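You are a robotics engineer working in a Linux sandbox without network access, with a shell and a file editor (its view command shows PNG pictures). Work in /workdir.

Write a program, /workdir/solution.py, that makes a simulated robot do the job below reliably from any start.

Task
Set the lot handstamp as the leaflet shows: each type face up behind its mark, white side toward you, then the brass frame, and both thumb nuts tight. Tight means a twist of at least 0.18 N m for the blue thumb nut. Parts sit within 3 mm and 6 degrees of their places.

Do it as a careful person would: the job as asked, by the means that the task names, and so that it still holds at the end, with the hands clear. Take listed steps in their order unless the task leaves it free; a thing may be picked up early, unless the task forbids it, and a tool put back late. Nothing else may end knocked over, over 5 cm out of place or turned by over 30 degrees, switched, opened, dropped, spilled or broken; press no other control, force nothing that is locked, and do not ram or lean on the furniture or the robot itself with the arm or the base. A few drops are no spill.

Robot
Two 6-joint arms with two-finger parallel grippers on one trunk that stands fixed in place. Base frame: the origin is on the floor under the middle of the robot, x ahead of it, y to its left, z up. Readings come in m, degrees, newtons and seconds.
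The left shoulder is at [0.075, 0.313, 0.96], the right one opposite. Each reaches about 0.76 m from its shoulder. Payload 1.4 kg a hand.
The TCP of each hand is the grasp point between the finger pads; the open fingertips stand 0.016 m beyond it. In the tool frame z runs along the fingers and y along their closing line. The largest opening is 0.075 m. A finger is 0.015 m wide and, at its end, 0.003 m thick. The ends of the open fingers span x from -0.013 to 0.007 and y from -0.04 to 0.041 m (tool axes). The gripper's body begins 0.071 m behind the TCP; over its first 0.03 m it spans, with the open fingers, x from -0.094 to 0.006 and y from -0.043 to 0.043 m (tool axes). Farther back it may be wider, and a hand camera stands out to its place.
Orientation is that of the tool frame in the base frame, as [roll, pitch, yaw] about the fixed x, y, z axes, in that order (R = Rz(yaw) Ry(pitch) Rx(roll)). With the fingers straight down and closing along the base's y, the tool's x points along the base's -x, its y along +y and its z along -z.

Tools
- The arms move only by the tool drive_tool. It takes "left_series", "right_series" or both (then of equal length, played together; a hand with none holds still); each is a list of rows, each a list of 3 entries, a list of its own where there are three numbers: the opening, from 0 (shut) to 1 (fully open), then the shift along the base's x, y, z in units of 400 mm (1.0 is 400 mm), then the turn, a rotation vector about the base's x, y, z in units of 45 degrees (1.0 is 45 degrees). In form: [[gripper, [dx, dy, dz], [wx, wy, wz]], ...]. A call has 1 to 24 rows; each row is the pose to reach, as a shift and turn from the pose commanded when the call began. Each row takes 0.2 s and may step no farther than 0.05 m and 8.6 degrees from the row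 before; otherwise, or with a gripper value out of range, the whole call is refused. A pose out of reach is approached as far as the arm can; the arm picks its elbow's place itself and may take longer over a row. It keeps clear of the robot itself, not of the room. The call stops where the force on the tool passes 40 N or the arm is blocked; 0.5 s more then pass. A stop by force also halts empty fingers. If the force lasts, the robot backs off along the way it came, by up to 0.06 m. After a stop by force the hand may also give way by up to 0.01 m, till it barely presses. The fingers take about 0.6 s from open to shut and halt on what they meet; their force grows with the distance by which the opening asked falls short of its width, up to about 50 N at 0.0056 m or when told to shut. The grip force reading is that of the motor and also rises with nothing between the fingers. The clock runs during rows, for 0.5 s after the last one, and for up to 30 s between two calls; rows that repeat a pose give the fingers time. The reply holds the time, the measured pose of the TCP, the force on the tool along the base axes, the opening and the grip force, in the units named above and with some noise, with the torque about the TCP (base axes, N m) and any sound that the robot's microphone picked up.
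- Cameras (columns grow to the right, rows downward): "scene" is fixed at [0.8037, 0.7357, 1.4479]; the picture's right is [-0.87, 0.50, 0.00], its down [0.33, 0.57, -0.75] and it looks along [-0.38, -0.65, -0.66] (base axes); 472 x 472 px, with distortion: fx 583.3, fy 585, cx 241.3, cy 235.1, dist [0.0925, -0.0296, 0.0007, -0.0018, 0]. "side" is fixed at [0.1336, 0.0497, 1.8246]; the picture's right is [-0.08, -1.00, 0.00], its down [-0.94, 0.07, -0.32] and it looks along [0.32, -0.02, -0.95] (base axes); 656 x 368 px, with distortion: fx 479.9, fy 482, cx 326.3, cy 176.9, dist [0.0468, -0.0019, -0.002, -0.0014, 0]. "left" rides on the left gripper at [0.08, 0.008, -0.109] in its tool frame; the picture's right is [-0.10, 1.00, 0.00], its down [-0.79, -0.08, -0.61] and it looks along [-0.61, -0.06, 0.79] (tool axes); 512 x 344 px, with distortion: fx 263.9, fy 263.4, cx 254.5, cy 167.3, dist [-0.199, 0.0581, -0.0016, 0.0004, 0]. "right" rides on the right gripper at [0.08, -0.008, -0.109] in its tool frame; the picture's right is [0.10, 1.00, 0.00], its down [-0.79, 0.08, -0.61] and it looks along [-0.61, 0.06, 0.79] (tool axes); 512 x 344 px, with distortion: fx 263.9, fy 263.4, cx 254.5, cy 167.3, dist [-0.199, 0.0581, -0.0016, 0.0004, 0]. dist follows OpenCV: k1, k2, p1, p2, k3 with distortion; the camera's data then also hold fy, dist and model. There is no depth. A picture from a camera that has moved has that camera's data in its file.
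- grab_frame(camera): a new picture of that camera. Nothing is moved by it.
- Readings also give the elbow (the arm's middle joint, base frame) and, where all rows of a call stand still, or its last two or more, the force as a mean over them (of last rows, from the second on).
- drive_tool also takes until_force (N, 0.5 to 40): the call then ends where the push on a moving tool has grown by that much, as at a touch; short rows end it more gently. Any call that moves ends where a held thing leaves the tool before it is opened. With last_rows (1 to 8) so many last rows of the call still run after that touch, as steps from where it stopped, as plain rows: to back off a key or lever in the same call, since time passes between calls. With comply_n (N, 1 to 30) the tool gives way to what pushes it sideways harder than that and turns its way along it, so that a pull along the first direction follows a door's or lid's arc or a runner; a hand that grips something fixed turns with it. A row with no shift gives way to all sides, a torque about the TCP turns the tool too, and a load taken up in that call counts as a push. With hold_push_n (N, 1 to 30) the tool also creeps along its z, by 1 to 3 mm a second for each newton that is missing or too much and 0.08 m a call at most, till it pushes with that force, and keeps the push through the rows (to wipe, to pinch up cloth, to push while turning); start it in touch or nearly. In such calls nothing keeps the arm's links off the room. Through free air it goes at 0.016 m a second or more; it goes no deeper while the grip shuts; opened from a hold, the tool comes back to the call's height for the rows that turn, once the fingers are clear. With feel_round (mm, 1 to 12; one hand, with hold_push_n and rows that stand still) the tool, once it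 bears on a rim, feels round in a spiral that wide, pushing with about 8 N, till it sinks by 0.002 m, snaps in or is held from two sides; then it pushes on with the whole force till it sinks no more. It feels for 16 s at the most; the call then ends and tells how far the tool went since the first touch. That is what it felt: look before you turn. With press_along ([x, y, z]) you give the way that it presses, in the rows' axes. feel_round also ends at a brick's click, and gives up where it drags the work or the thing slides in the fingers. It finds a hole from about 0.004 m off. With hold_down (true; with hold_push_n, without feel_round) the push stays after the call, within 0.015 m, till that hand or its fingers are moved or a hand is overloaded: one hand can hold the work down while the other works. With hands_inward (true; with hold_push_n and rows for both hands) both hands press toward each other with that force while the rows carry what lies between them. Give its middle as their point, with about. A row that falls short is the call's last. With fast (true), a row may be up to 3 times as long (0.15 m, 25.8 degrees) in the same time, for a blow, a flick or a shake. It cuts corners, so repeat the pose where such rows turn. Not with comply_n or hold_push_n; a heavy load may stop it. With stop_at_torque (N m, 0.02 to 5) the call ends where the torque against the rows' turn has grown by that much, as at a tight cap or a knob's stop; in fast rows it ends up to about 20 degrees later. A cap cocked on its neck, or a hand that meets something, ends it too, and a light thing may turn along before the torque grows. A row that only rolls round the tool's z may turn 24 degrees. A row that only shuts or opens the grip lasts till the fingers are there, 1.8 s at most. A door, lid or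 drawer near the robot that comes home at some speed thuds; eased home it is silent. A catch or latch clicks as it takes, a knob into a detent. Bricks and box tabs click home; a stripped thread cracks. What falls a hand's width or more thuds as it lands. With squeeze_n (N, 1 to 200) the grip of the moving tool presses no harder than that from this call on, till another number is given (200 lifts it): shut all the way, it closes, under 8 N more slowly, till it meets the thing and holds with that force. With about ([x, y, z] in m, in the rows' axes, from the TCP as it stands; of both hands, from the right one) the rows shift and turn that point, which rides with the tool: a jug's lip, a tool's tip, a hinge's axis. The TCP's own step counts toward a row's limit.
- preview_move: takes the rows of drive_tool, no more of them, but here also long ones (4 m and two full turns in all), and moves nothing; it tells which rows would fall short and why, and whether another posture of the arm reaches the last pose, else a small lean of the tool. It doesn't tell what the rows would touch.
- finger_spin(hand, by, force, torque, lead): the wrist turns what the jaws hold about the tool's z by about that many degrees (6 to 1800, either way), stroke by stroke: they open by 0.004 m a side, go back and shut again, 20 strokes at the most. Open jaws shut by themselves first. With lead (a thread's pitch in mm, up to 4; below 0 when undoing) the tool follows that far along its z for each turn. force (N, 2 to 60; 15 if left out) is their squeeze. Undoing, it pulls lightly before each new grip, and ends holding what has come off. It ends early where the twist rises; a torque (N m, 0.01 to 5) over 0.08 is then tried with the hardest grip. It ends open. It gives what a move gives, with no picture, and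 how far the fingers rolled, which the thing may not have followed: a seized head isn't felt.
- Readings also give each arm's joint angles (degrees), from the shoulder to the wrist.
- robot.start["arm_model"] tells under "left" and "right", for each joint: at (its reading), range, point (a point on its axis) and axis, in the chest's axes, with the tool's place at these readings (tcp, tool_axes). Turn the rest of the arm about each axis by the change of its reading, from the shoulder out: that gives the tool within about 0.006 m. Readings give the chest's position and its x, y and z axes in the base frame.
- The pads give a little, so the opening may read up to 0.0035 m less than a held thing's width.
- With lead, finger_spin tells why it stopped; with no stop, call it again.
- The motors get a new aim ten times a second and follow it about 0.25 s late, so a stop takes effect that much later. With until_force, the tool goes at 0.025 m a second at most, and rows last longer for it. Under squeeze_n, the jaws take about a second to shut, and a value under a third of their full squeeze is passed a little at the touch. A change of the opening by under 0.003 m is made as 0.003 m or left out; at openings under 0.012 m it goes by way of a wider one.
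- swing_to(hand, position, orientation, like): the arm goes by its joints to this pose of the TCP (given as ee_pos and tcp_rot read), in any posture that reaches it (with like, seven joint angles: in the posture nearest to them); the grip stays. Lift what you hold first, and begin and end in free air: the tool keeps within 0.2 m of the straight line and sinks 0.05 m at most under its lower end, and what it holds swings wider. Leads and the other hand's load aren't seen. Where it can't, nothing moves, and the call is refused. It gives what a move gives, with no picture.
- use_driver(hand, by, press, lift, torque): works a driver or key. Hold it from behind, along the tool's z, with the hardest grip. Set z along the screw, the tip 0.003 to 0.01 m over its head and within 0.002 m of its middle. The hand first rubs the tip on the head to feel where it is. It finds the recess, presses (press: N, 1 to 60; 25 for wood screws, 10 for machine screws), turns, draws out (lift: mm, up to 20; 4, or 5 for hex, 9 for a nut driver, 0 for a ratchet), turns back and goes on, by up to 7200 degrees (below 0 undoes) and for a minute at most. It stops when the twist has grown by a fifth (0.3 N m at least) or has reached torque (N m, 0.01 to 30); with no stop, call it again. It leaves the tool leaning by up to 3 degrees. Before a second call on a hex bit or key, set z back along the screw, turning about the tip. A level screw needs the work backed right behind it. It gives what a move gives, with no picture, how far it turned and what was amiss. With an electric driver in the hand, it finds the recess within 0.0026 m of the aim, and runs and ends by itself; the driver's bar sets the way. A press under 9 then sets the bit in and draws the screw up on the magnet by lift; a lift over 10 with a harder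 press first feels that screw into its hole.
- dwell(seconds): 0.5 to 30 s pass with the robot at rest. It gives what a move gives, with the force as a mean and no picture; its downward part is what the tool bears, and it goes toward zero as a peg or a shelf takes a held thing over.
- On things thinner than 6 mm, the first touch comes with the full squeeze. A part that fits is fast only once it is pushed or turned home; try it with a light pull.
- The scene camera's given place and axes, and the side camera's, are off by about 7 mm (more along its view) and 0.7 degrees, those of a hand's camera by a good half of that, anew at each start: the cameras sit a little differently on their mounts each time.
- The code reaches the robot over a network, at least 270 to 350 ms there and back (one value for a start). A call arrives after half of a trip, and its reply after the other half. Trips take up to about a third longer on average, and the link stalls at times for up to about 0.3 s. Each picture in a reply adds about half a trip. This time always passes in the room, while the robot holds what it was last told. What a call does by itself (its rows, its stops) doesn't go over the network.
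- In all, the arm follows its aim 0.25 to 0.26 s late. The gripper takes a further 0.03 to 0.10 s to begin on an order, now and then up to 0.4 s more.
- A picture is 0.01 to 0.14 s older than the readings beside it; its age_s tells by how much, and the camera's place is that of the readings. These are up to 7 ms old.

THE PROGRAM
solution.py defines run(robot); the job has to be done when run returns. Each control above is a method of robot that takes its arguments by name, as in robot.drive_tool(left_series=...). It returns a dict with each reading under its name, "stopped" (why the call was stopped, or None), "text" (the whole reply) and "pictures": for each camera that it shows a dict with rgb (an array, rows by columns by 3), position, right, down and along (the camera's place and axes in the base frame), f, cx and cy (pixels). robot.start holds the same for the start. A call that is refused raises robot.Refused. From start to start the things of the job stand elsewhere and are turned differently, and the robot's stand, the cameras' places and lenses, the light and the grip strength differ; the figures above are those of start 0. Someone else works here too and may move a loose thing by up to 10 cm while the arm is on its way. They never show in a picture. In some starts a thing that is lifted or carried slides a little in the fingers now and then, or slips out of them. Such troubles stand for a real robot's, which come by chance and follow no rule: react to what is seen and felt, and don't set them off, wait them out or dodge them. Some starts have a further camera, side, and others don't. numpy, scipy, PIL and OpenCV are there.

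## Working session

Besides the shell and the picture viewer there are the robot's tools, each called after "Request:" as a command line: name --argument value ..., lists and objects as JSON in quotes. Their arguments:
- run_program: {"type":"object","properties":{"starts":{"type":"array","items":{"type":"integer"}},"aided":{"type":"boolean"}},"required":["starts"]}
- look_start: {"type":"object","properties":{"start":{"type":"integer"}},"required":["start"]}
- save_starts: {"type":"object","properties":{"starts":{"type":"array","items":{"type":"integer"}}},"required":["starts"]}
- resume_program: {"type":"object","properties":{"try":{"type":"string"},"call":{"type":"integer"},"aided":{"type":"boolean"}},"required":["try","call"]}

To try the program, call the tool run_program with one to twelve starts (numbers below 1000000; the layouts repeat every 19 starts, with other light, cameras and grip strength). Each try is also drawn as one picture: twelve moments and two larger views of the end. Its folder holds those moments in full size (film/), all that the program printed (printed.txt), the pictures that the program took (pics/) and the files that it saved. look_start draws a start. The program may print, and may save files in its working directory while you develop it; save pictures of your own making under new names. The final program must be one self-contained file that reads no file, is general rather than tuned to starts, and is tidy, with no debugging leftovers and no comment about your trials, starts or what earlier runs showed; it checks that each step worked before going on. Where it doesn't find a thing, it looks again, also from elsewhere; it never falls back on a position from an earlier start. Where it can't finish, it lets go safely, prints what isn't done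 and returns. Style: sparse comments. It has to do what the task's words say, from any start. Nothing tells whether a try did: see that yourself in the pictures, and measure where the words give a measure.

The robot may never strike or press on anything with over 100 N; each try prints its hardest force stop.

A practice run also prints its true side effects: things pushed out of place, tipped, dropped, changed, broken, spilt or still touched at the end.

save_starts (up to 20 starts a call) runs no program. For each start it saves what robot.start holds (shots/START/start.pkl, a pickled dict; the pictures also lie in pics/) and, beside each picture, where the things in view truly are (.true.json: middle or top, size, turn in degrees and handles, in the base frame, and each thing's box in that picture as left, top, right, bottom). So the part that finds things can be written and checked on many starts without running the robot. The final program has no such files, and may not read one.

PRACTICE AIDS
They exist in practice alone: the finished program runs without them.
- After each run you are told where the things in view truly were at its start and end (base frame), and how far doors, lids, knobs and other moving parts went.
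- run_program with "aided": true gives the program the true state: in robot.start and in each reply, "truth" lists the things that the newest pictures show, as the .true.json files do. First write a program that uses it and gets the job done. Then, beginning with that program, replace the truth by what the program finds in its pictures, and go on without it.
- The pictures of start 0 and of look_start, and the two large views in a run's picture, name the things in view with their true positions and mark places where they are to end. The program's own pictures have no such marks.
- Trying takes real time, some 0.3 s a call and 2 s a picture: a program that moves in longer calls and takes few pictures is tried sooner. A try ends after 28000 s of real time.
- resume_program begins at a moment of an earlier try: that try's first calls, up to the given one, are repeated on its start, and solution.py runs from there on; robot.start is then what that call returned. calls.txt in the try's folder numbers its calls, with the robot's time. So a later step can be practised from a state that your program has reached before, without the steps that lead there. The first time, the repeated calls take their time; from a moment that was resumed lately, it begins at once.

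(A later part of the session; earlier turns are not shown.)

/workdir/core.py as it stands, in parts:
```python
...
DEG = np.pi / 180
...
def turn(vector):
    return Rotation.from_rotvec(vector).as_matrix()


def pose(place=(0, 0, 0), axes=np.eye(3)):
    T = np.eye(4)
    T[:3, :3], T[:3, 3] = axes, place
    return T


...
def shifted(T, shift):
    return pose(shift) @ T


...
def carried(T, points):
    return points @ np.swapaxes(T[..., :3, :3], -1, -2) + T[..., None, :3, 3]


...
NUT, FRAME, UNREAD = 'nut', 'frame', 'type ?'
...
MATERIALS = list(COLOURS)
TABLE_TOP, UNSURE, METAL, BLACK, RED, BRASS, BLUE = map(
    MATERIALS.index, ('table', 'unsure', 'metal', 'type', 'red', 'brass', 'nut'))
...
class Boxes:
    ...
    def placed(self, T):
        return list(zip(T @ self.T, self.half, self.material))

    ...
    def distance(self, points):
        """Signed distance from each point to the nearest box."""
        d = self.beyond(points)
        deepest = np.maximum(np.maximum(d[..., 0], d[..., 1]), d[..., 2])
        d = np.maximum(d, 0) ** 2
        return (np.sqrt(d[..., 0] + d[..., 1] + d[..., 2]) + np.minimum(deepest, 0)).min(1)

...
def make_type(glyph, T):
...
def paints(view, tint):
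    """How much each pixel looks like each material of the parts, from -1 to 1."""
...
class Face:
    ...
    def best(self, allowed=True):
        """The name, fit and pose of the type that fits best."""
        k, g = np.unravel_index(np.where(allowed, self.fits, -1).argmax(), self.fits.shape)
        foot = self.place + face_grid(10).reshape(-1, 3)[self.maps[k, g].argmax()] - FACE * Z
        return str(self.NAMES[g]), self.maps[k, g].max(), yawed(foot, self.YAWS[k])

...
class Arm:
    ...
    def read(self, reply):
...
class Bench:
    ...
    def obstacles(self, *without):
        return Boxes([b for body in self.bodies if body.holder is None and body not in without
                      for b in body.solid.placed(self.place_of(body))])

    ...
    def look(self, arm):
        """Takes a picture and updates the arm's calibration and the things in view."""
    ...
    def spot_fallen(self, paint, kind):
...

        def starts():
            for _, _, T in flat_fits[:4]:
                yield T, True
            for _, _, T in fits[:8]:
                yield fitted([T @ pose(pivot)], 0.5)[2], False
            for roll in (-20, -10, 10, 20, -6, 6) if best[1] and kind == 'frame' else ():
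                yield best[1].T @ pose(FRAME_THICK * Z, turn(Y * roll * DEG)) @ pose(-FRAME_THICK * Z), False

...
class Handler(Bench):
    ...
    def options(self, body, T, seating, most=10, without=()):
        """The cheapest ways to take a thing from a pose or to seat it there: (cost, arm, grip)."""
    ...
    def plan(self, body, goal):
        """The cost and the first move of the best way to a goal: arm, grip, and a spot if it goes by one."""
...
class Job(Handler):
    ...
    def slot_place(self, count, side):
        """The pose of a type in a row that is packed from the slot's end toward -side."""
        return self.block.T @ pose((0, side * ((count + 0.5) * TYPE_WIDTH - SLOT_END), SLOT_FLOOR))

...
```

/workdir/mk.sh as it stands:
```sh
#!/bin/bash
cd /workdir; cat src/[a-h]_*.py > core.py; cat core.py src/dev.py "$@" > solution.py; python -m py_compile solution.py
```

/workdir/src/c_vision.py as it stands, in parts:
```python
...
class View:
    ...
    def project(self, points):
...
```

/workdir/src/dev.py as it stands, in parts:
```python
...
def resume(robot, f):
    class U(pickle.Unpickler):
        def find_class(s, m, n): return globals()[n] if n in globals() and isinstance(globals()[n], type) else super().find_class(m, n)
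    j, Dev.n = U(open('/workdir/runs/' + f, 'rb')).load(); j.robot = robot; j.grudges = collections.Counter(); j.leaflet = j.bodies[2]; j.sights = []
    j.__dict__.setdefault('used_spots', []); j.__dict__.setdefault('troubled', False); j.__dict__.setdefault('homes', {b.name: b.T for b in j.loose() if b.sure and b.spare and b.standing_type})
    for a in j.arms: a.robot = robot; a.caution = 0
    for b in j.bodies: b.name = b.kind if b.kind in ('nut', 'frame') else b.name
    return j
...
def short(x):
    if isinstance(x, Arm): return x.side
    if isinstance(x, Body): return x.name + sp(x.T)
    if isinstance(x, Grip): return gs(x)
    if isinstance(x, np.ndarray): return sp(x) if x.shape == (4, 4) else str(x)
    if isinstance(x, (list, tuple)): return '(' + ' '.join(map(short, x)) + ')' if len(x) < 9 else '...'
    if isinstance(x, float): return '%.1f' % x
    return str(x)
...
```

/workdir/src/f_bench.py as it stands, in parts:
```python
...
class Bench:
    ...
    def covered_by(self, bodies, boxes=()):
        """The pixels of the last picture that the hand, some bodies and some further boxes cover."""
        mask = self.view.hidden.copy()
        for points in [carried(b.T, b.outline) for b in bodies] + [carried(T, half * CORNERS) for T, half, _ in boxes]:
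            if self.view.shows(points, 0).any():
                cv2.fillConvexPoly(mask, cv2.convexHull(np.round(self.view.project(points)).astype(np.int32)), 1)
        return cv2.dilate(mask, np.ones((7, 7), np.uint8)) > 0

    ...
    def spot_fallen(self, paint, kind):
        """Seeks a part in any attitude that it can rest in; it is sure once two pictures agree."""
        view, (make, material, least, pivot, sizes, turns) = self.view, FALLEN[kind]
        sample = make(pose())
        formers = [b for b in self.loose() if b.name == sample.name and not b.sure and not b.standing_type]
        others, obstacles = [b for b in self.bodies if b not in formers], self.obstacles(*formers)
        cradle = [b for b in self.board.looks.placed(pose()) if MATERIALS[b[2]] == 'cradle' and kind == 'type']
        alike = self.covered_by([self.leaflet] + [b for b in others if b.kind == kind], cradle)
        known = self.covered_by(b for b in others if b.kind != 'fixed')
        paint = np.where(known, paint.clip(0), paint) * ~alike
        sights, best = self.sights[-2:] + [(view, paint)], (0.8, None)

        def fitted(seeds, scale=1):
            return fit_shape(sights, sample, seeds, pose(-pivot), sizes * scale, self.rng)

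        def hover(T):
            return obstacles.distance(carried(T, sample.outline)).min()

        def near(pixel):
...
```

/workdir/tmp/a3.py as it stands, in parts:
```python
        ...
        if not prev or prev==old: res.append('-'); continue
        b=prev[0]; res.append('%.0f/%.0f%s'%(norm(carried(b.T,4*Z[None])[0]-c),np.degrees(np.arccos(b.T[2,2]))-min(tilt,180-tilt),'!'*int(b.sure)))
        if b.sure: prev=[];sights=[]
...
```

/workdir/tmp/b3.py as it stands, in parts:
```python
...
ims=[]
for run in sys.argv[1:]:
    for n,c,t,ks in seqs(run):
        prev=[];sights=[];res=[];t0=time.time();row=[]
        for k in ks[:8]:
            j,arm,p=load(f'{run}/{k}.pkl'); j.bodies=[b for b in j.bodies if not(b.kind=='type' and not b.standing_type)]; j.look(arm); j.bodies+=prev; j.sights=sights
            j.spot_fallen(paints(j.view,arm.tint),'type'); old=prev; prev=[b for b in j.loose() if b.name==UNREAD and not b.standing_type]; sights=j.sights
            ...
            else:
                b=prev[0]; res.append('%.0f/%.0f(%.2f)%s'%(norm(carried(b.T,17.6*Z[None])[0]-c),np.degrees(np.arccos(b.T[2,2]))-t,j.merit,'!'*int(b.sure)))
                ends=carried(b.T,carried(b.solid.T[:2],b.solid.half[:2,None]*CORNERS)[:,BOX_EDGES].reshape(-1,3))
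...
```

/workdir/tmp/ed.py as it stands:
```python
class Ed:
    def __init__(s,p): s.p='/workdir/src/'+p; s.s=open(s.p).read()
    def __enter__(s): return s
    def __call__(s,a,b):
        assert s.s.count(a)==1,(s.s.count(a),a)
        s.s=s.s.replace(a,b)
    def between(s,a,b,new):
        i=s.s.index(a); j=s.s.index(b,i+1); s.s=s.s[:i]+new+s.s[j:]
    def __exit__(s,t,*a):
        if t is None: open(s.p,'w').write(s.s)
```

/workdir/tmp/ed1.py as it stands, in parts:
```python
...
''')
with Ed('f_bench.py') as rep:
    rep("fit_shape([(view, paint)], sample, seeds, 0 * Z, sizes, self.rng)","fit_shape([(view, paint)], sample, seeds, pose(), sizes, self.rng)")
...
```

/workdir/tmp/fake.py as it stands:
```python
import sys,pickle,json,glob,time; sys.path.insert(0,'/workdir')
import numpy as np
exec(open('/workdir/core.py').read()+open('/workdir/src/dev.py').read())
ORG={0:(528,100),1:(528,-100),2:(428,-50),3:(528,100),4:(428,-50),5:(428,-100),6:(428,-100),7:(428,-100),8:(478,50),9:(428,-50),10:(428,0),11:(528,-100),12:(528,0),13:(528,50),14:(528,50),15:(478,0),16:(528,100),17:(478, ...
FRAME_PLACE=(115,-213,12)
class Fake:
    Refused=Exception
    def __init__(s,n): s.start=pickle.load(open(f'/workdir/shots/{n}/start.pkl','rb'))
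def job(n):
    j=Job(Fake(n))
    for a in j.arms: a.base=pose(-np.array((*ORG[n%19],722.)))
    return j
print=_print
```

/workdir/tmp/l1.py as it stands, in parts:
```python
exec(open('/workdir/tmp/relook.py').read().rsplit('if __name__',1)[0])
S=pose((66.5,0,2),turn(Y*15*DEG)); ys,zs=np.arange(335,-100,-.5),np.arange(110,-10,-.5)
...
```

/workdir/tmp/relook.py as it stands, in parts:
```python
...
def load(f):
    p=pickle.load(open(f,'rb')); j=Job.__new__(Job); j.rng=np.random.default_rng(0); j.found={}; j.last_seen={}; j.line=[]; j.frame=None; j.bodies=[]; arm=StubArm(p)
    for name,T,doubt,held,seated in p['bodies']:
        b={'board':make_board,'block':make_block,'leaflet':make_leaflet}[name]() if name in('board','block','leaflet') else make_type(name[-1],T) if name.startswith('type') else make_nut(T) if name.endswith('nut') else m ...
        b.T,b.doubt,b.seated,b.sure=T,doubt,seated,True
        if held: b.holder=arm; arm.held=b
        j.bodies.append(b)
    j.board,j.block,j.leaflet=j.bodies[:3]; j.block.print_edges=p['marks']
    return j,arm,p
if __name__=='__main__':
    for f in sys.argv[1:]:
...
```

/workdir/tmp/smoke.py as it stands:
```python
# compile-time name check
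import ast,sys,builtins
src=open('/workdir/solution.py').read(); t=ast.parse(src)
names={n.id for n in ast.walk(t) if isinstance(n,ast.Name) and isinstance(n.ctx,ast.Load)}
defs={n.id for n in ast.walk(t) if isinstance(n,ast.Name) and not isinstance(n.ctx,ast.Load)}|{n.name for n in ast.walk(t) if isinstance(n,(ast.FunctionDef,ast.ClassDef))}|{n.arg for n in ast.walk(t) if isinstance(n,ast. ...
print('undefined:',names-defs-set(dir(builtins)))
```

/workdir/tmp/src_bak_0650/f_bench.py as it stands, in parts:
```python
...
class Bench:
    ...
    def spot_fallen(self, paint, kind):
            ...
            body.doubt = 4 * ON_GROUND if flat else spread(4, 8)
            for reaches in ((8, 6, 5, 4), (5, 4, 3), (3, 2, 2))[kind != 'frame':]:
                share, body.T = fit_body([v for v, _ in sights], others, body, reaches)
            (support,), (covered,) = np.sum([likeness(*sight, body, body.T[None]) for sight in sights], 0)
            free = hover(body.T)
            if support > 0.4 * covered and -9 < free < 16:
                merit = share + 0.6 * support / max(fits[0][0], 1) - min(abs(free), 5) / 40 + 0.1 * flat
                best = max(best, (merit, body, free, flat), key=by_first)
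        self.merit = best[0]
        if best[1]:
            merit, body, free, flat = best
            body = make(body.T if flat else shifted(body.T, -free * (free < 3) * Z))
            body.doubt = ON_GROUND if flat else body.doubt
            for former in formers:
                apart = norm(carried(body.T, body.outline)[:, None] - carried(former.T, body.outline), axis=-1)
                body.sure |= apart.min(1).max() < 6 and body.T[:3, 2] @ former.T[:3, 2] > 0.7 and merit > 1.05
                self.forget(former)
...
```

View /workdir/tmp/v.png

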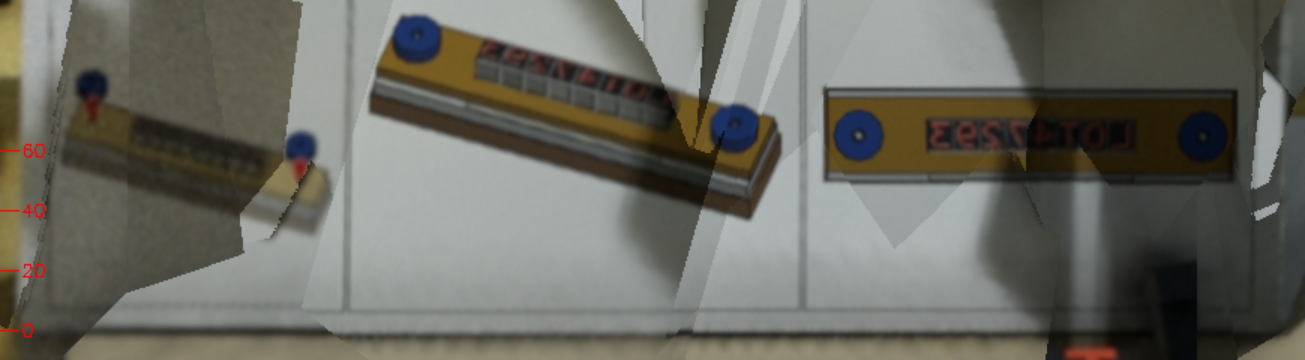

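```bash
cd /workdir; sed -i "s/j.look(arm); j.bodies+=prev; j.sights=sights/j.look(arm); j.view.hide_behind(j.stamp()); j.bodies+=prev; j.sights=sights/; s/(%.2f)%s'%(norm(carried(b.T,17.6\*Z\[None\])\[0\]-c),np.degrees(np.arccos(b.T\[2,2\]))-t,j.merit,/%s'%(norm(carried(b.T,17.6*Z[None])[0]-c),np.degrees(np.arccos(b.T[2,2]))-t,/" tmp/b3.py; sed -i "s/j.board,j.block,j.leaflet=j.bodies\[:3\]/j.homes={}; j.board,j.block,j.leaflet=j.bodies[:3]/" tmp/relook.py
(timeout 550 python tmp/b3.py runs/063_start309 runs/062_start283 runs/062_start290 runs/063_start312 > tmp/b3_before.txt 2>&1 &) ; sleep 5
PYTHONPATH=tmp python - <<'E'
from ed import Ed
with Ed('f_bench.py') as rep:
    rep("""        alike = self.covered_by([self.leaflet] + [b for b in others if b.kind == kind], cradle)
""","""        drawings = self.leaflet.solid.placed(shifted(self.leaflet.T, (11, 0, 42)))
        alike = self.covered_by((b for b in others if b.kind == kind), cradle + drawings)
""")
E
./mk.sh; timeout 550 python tmp/b3.py runs/063_start309 runs/062_start283 runs/062_start290 runs/063_start312 > tmp/b3_after.txt 2>&1; sleep 15; cat tmp/b3_before.txt; echo; cat tmp/b3_after.txt
```

```text
063 k053 7 [-138.  227.   -5.] 90 1/0 1/0! 13s
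063 k061 7 [-55.  40.   7.] 90 1/0 4s
063 k133 O [ 50. -52.  18.] 141 18/27 4/19 - - - - - 6/-111 61s
062 k021 3 [-24.  53.  32.] 90 0/0 1/0! 16s
062 k028 3 [-71. 135.   7.] 90 1/-0 1/0! 0/0 19s
062 k045 3 [ 36. 265.  12.] 90 3/5 1/2! 1/-3 9s
062 k054 3 [-60.   2.  10.] 100 1/-1 6s
062 k068 3 [-39.   6.   7.] 90 0/0 1/0! 15s
062 k077 3 [-55.  -1.   7.] 90 1/0 6s
062 k090 3 [-55. 100.   7.] 90 1/-0 1/0! 10s
062 k104 3 [-96.  86.  -5.] 90 1/0 1/0! 16s
062 k021 3 [-12. 139.  11.] 74 40/81 10/11 9/22 11/16 33s
062 k032 3 [-18. 139.  12.] 70 41/-22 21/88 2/-1 1/-0! 16/10 72/20 - 1/9 62s
062 k085 3 [ 47. 130.  10.] 100 9/-1 5/-10 - - 8/-10 9/-1 1/-1 - 81s
062 k110 3 [-57.  39.  10.] 100 13/5 2/3 2/4! 23s
062 k125 3 [-113.  142.   -5.] 90 4/9 4s
062 k127 3 [-129.  215.   -5.] 90 8/-3 6/10 1/0 1/0! 1/0 1/0! 1/-0 1/0! 45s
062 k170 3 [-128.  -38.   -5.] 90 2/-0 1/-0! 11s
062 k185 3 [-93. 190.  -5.] 90 1/0 1/0! 10s
062 k200 3 [-50. -47.   7.] 90 1/-0 - 1/0! 24s
063 k032 2 [-120.   31.   -5.] 90 0/0 0/0! 12s
063 k043 2 [-56. -39.   7.] 90 - 1/0 10s
063 k069 7 [  5. 214.  12.] 90 20/7 0/1 10s
063 k077 7 [-57.   1.  10.] 100 1/-0 4s

063 k053 7 [-138.  227.   -5.] 90 1/0 1/0! 13s
063 k061 7 [-55.  40.   7.] 90 1/0 4s
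063 k133 O [ 50. -52.  18.] 141 17/-42 2/-0 23/-42 2/4 2/-75 5/-12 2/19 6/-32 58s
062 k021 3 [-24.  53.  32.] 90 0/0 1/0! 16s
062 k028 3 [-71. 135.   7.] 90 1/-0 1/0! 0/0 19s
062 k045 3 [ 36. 265.  12.] 90 8/4 1/2 1/1! 18s
062 k054 3 [-60.   2.  10.] 100 1/-1 6s
062 k068 3 [-39.   6.   7.] 90 0/0 1/0! 15s
062 k077 3 [-55.  -1.   7.] 90 1/0 6s
062 k090 3 [-55. 100.   7.] 90 1/-0 1/0! 10s
062 k104 3 [-96.  86.  -5.] 90 1/0 1/0! 16s
062 k021 3 [-12. 139.  11.] 74 40/81 11/16 5/16 11/16 41s
062 k032 3 [-18. 139.  12.] 70 36/-17 23/91 2/-1 2/-1! 16/10 86/95 - - 73s
062 k085 3 [ 47. 130.  10.] 100 11/-1 10/-10 10/-1 19/-21 10/-10 10/-10! 96/-11 - 82s
062 k110 3 [-57.  39.  10.] 100 13/5 2/3 2/4! 24s
062 k125 3 [-113.  142.   -5.] 90 4/9 4s
062 k127 3 [-129.  215.   -5.] 90 8/-3 6/10 1/0 1/0! 1/0 1/0! 1/-0 1/0! 42s
062 k170 3 [-128.  -38.   -5.] 90 2/-0 1/-0! 11s
062 k185 3 [-93. 190.  -5.] 90 1/0 1/0! 9s
062 k200 3 [-50. -47.   7.] 90 1/-0 - 1/0! 26s
063 k032 2 [-120.   31.   -5.] 90 0/0 0/0! 13s
063 k043 2 [-56. -39.   7.] 90 - 1/0 9s
063 k069 7 [  5. 214.  12.] 90 20/7 0/1 11s
063 k077 7 [-57.   1.  10.] 100 1/-0 4s
```

```bash
cd /workdir; PYTHONPATH=tmp python - <<'E'
from ed import Ed
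with Ed('f_bench.py') as rep:
    rep("""        def starts():
            for _, _, T in flat_fits[:4]:""","""        def starts():
            for former in formers:
                yield former.T, False
            for _, _, T in flat_fits[:4]:""")
E
./mk.sh; sed -i "s/        self.merit = best\[0\]//" src/f_bench.py; cat > tmp/b4.py <<'E'
s=open('/workdir/tmp/b3.py').read()
s=s.replace("ims=[]\n","""ims=[]
import inspect,textwrap
src=open('/workdir/core.py').read(); a=src.index('    def spot_fallen'); b=src.index('    def at_hand')
exec(textwrap.dedent(src[a:b].replace("        if best[1]:\\n            merit, body","        self.merit=best[0]\\n        if best[1]:\\n            merit, body"))); Job.spot_fallen=spot_fallen
""",1).replace("'%.0f/%.0f%s'","'%.0f/%.0f(%.2f)%s'").replace("-t,'!'","-t,j.merit,'!'").replace("prev=[];sights=[];res","if ONLY and ks[0] not in ONLY: continue\n        prev=[];sights=[];res").replace("sys.argv[1:]","[a for a in sys.argv[1:] if '/' in a]")
import sys; ONLY=[a for a in sys.argv[1:] if '/' not in a]
exec(s)
E
timeout 550 python tmp/b4.py runs/063_start309 runs/062_start290 k133 k021 k032 k085 k110
```

```text
063 k133 O [ 50. -52.  18.] 141 17/-42(1.01) 2/-0(1.29) 2/-3(1.17)! 29/-59(1.01) 2/5(1.29) 4/1(1.14)! - 2/-20(1.18) 38s
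062 k021 3 [-12. 139.  11.] 74 40/81(1.14) 11/16(0.94) 12/25(1.09) 11/16(1.05) 41s
062 k032 3 [-18. 139.  12.] 70 36/-17(1.45) 23/91(1.11) 2/-1(1.08) 2/-1(1.22)! 16/10(1.36) 86/95(0.84) - - 72s
062 k085 3 [ 47. 130.  10.] 100 11/-1(1.29) 10/-8(1.14)! 9/-1(0.89) 17/-6(0.89) 10/-10(1.07) 10/-10(1.11)! 96/-11(0.84) - 68s
062 k110 3 [-57.  39.  10.] 100 13/5(1.17) 2/3(1.33) 2/4(1.27)! 23s
```

View /workdir/tmp/v.png

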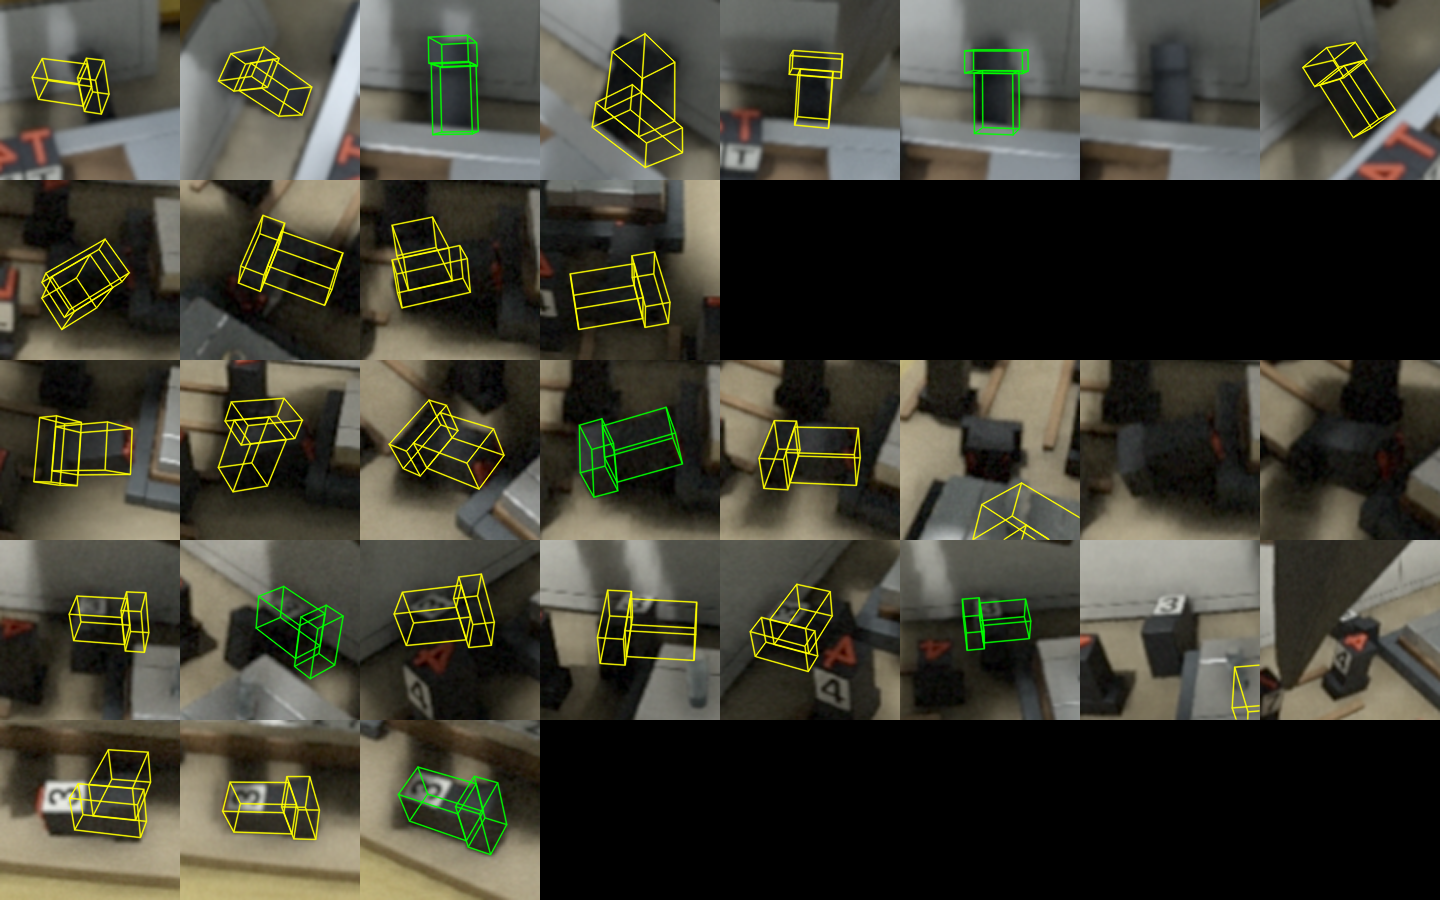

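```bash
cd /workdir; cat > tmp/l2.py <<'E'
exec(open('/workdir/tmp/relook.py').read().rsplit('if __name__',1)[0])
rows=[]
for f,c in [('063_start309/k134',(50,-52,18)),('063_start309/k135',(50,-52,18)),('063_start309/k136',(50,-52,18)),('062_start290/k085',(47,130,10)),('062_start290/k086',(47,130,10)),('062_start290/k088',(47,130,10))]:
    j,arm,p=load('runs/'+f+'.pkl'); j.look(arm); v=j.view; P=paints(v,arm.tint); u=tuple(v.project(np.array([c],float))[0])
    crop=lambda im: cv2.resize(cv2.getRectSubPix(im,(110,110),u),None,fx=2,fy=2)[::-1,::-1]
    col=lambda m: np.uint8(np.dstack([m*0,m.clip(0),(-m).clip(0)])*255)
    rows.append(np.vstack([crop((255*(v.rgb[:,:,::-1]/255)**.7).astype(np.uint8)),crop(col(P[BLACK])),crop(col(P[MATERIALS.index('label')]))]))
cv2.imwrite('tmp/v.png',np.hstack(rows))
E
python tmp/l2.py
```

```text
(no output)
```

View /workdir/tmp/v.png

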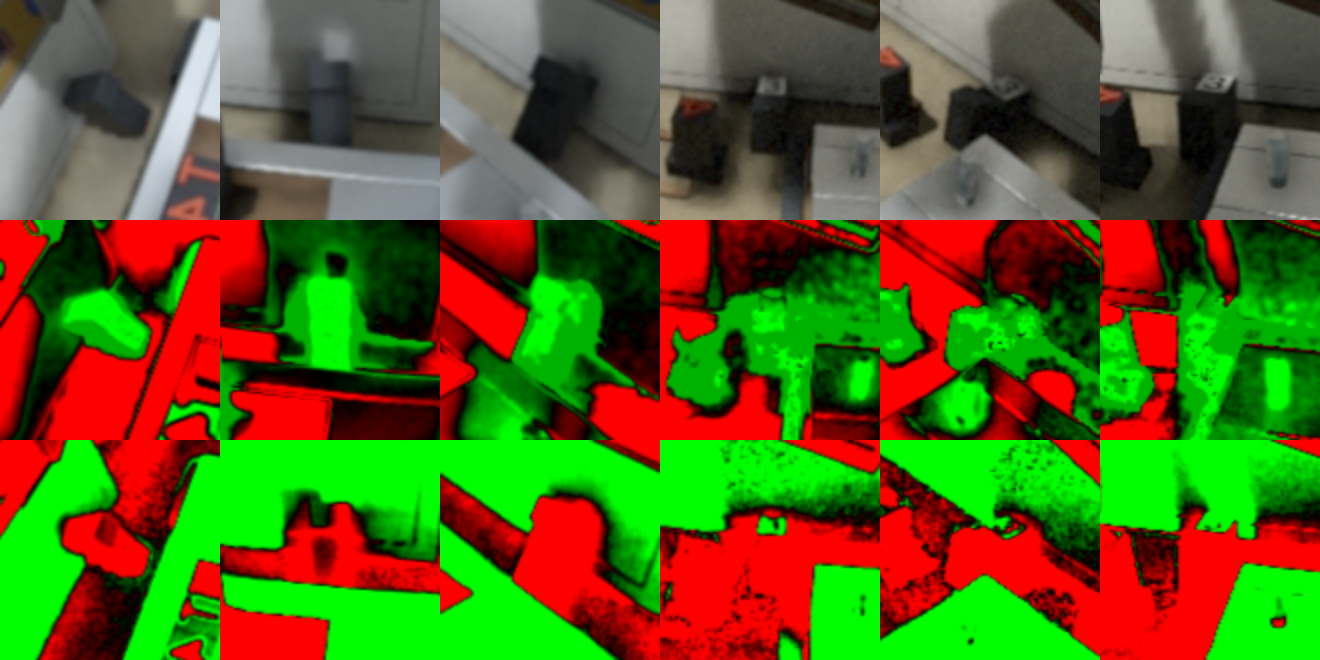

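```bash
cd /workdir; PYTHONPATH=tmp python - <<'E'
from ed import Ed
with Ed('f_bench.py') as rep:
    rep("""        paint = np.where(known, paint.clip(0), paint) * ~alike
""","""        paper = self.covered_by([self.leaflet]) * (kind == 'type')
        paint = np.where(known, paint.clip(0), np.where(paper, np.minimum(paint - 0.5, paint.clip(0) / 2), paint)) * ~alike
""")
E
sed -i 's/np.where(paper, np.minimum(paint - 0.5, paint.clip(0) \/ 2), paint))/np.where(paper, 0.6 * paint - 0.3, paint))/' src/f_bench.py; ./mk.sh;  (timeout 550 python tmp/b4.py runs/062_start283 runs/063_start312 runs/062_start285 > tmp/b4.txt &); timeout 550 python tmp/b4.py runs/063_start309 runs/062_start290 k133 k021 k032 k085 k110; sleep 20; cat tmp/b4.txt
```

```text
063 k133 O [ 50. -52.  18.] 141 28/25(1.32) 2/2(1.42) 2/4(1.12)! - 50/18(0.82) - - 6/-104(1.00) 43s
062 k021 3 [-12. 139.  11.] 74 40/81(1.14) 10/11(1.04) 9/22(1.18) 11/16(1.07) 33s
062 k032 3 [-18. 139.  12.] 70 41/-22(1.39) 21/88(1.12) 2/-1(1.08) 1/-0(1.21)! 16/10(1.36) 89/51(0.85) 1/28(0.85) - 67s
062 k085 3 [ 47. 130.  10.] 100 27/71(1.30) 5/-10(1.01) 10/-1(0.98) 10/-1(0.94) - - - - 94s
062 k110 3 [-57.  39.  10.] 100 13/5(1.17) 2/3(1.33) 2/4(1.27)! 24s
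062 k021 3 [-24.  53.  32.] 90 0/0(1.40) 1/0(1.38)! 18s
062 k028 3 [-71. 135.   7.] 90 1/-0(1.48) 1/0(1.53)! 0/0(1.60) 21s
062 k045 3 [ 36. 265.  12.] 90 8/-5(1.18) 1/2(1.45) 1/1(1.47)! 13s
062 k054 3 [-60.   2.  10.] 100 1/-1(1.52) 6s
062 k068 3 [-39.   6.   7.] 90 0/0(1.61) 1/0(1.64)! 16s
062 k077 3 [-55.  -1.   7.] 90 1/0(1.48) 6s
062 k090 3 [-55. 100.   7.] 90 1/-0(1.63) 1/0(1.61)! 11s
062 k104 3 [-96.  86.  -5.] 90 1/0(1.47) 1/0(1.37)! 17s
063 k032 2 [-120.   31.   -5.] 90 0/0(1.63) 0/0(1.65)! 14s
063 k043 2 [-56. -39.   7.] 90 - 1/0(1.70) 10s
063 k069 7 [  5. 214.  12.] 90 20/7(1.34) 0/1(1.56) 14s
063 k077 7 [-57.   1.  10.] 100 1/-0(1.49) 5s
062 k020 3 [-69.  53.   7.] 90 1/-0(1.49) 1/0(1.54)! 14s
062 k034 3 [-21. 242.  12.] 72 2/-1(1.50) 1/0(1.51)! 44/49(1.45) 12s
062 k057 3 [-59. -30.   7.] 90 0/0(1.60) 0/0(1.62)! 14s
062 k065 3 [-58.  39.   7.] 90 1/-0(1.34) 7s
062 k078 3 [-53.  41.   7.] 90 1/0(1.58) 1/0(1.61)! 15s
062 k086 3 [-56. -40.   7.] 90 0/0(1.52) 7s
062 k099 3 [-8. 20. 33.] 76 4/-4(1.45) 1/-1(1.50)! 12/-4(1.33) 25s
062 k114 3 [-126.   13.   -2.] 100 1/-1(1.43) 1/-1(1.54)! 14s
```

```bash
cd /workdir; ls runs/063_start309/*.ck | tail -4; cat > tmp/q3.py <<'E'
exec(open('/workdir/tmp/fake.py').read())
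j=resume(Fake(297%19),'062_start297/c116.ck')
b=[b for b in j.bodies if b.name==UNREAD and not b.standing_type][0]; j.whim=0
t=time.time(); print(short(j.plan(b,j.slot_place(0,j.side))),time.time()-t)
ck=sorted(glob.glob('runs/063_start309/*.ck'),key=lambda f:int(f.split('/c')[1][:-3]))[-1]
j=resume(Fake(309%19),ck[5:]); j.whim=0
j.bodies=[b for b in j.bodies if b.name!=UNREAD or b.standing_type]
for spin in (0,90):
  for y in (-52,30):
    R=turn(Y*-141*DEG)@turn(Z*spin*DEG); b=make_type('?',pose(np.array([50,y,18])-R@(17.6*Z),R)); b.sure=True; j.bodies.append(b)
    t=time.time(); print(spin,y,j.obstacles(b).distance(carried(b.T,b.outline)).min(),len(j.options(b,b.T,False,40)),short(j.plan(b,j.slot_place(6,j.side))),time.time()-t); j.bodies.pop()
E
python tmp/q3.py
```

```text
runs/063_start309/c339.ck
runs/063_start309/c72.ck
runs/063_start309/c904.ck
runs/063_start309/c905.ck
(28.1 left y-180 t90 c20.0 [-47.1 -15.4 6.9 | 29.6 -110.4 -110.4]) 13.164917230606079
0 -52 -0.6032524 17 (15.0 right y0 t105 c9.0 [-97.2 -8.6 1.3 | -25.9 -96.8 -22.0]) 14.936258792877197
0 30 -0.71167374 28 (15.0 right y0 t110 c9.0 [-97.2 -8.6 1.3 | -25.9 -96.8 -22.0]) 15.054240942001343
90 -52 0.6907573 17 (15.2 right y-90 t105 c9.0 [-64.9 15.4 6.9 | -29.6 110.4 -110.4]) 11.798053503036499
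90 30 0.6907573 28 (15.3 right y-90 t115 c9.0 [-64.9 15.4 6.9 | -29.6 110.4 -110.4]) 12.07765531539917
```

```bash
cd /workdir; ./mk.sh; python tmp/unused.py; python tmp/smoke.py; wc core.py; ls runs | tail -5
```

```text
unused: ['_', '__len__', '__post_init__']
long: [] trailing: [] 2403
undefined: set()
  2402  15161 121833 core.py
063_start317
064_start200
064_start233
064_start235
064_start309
```

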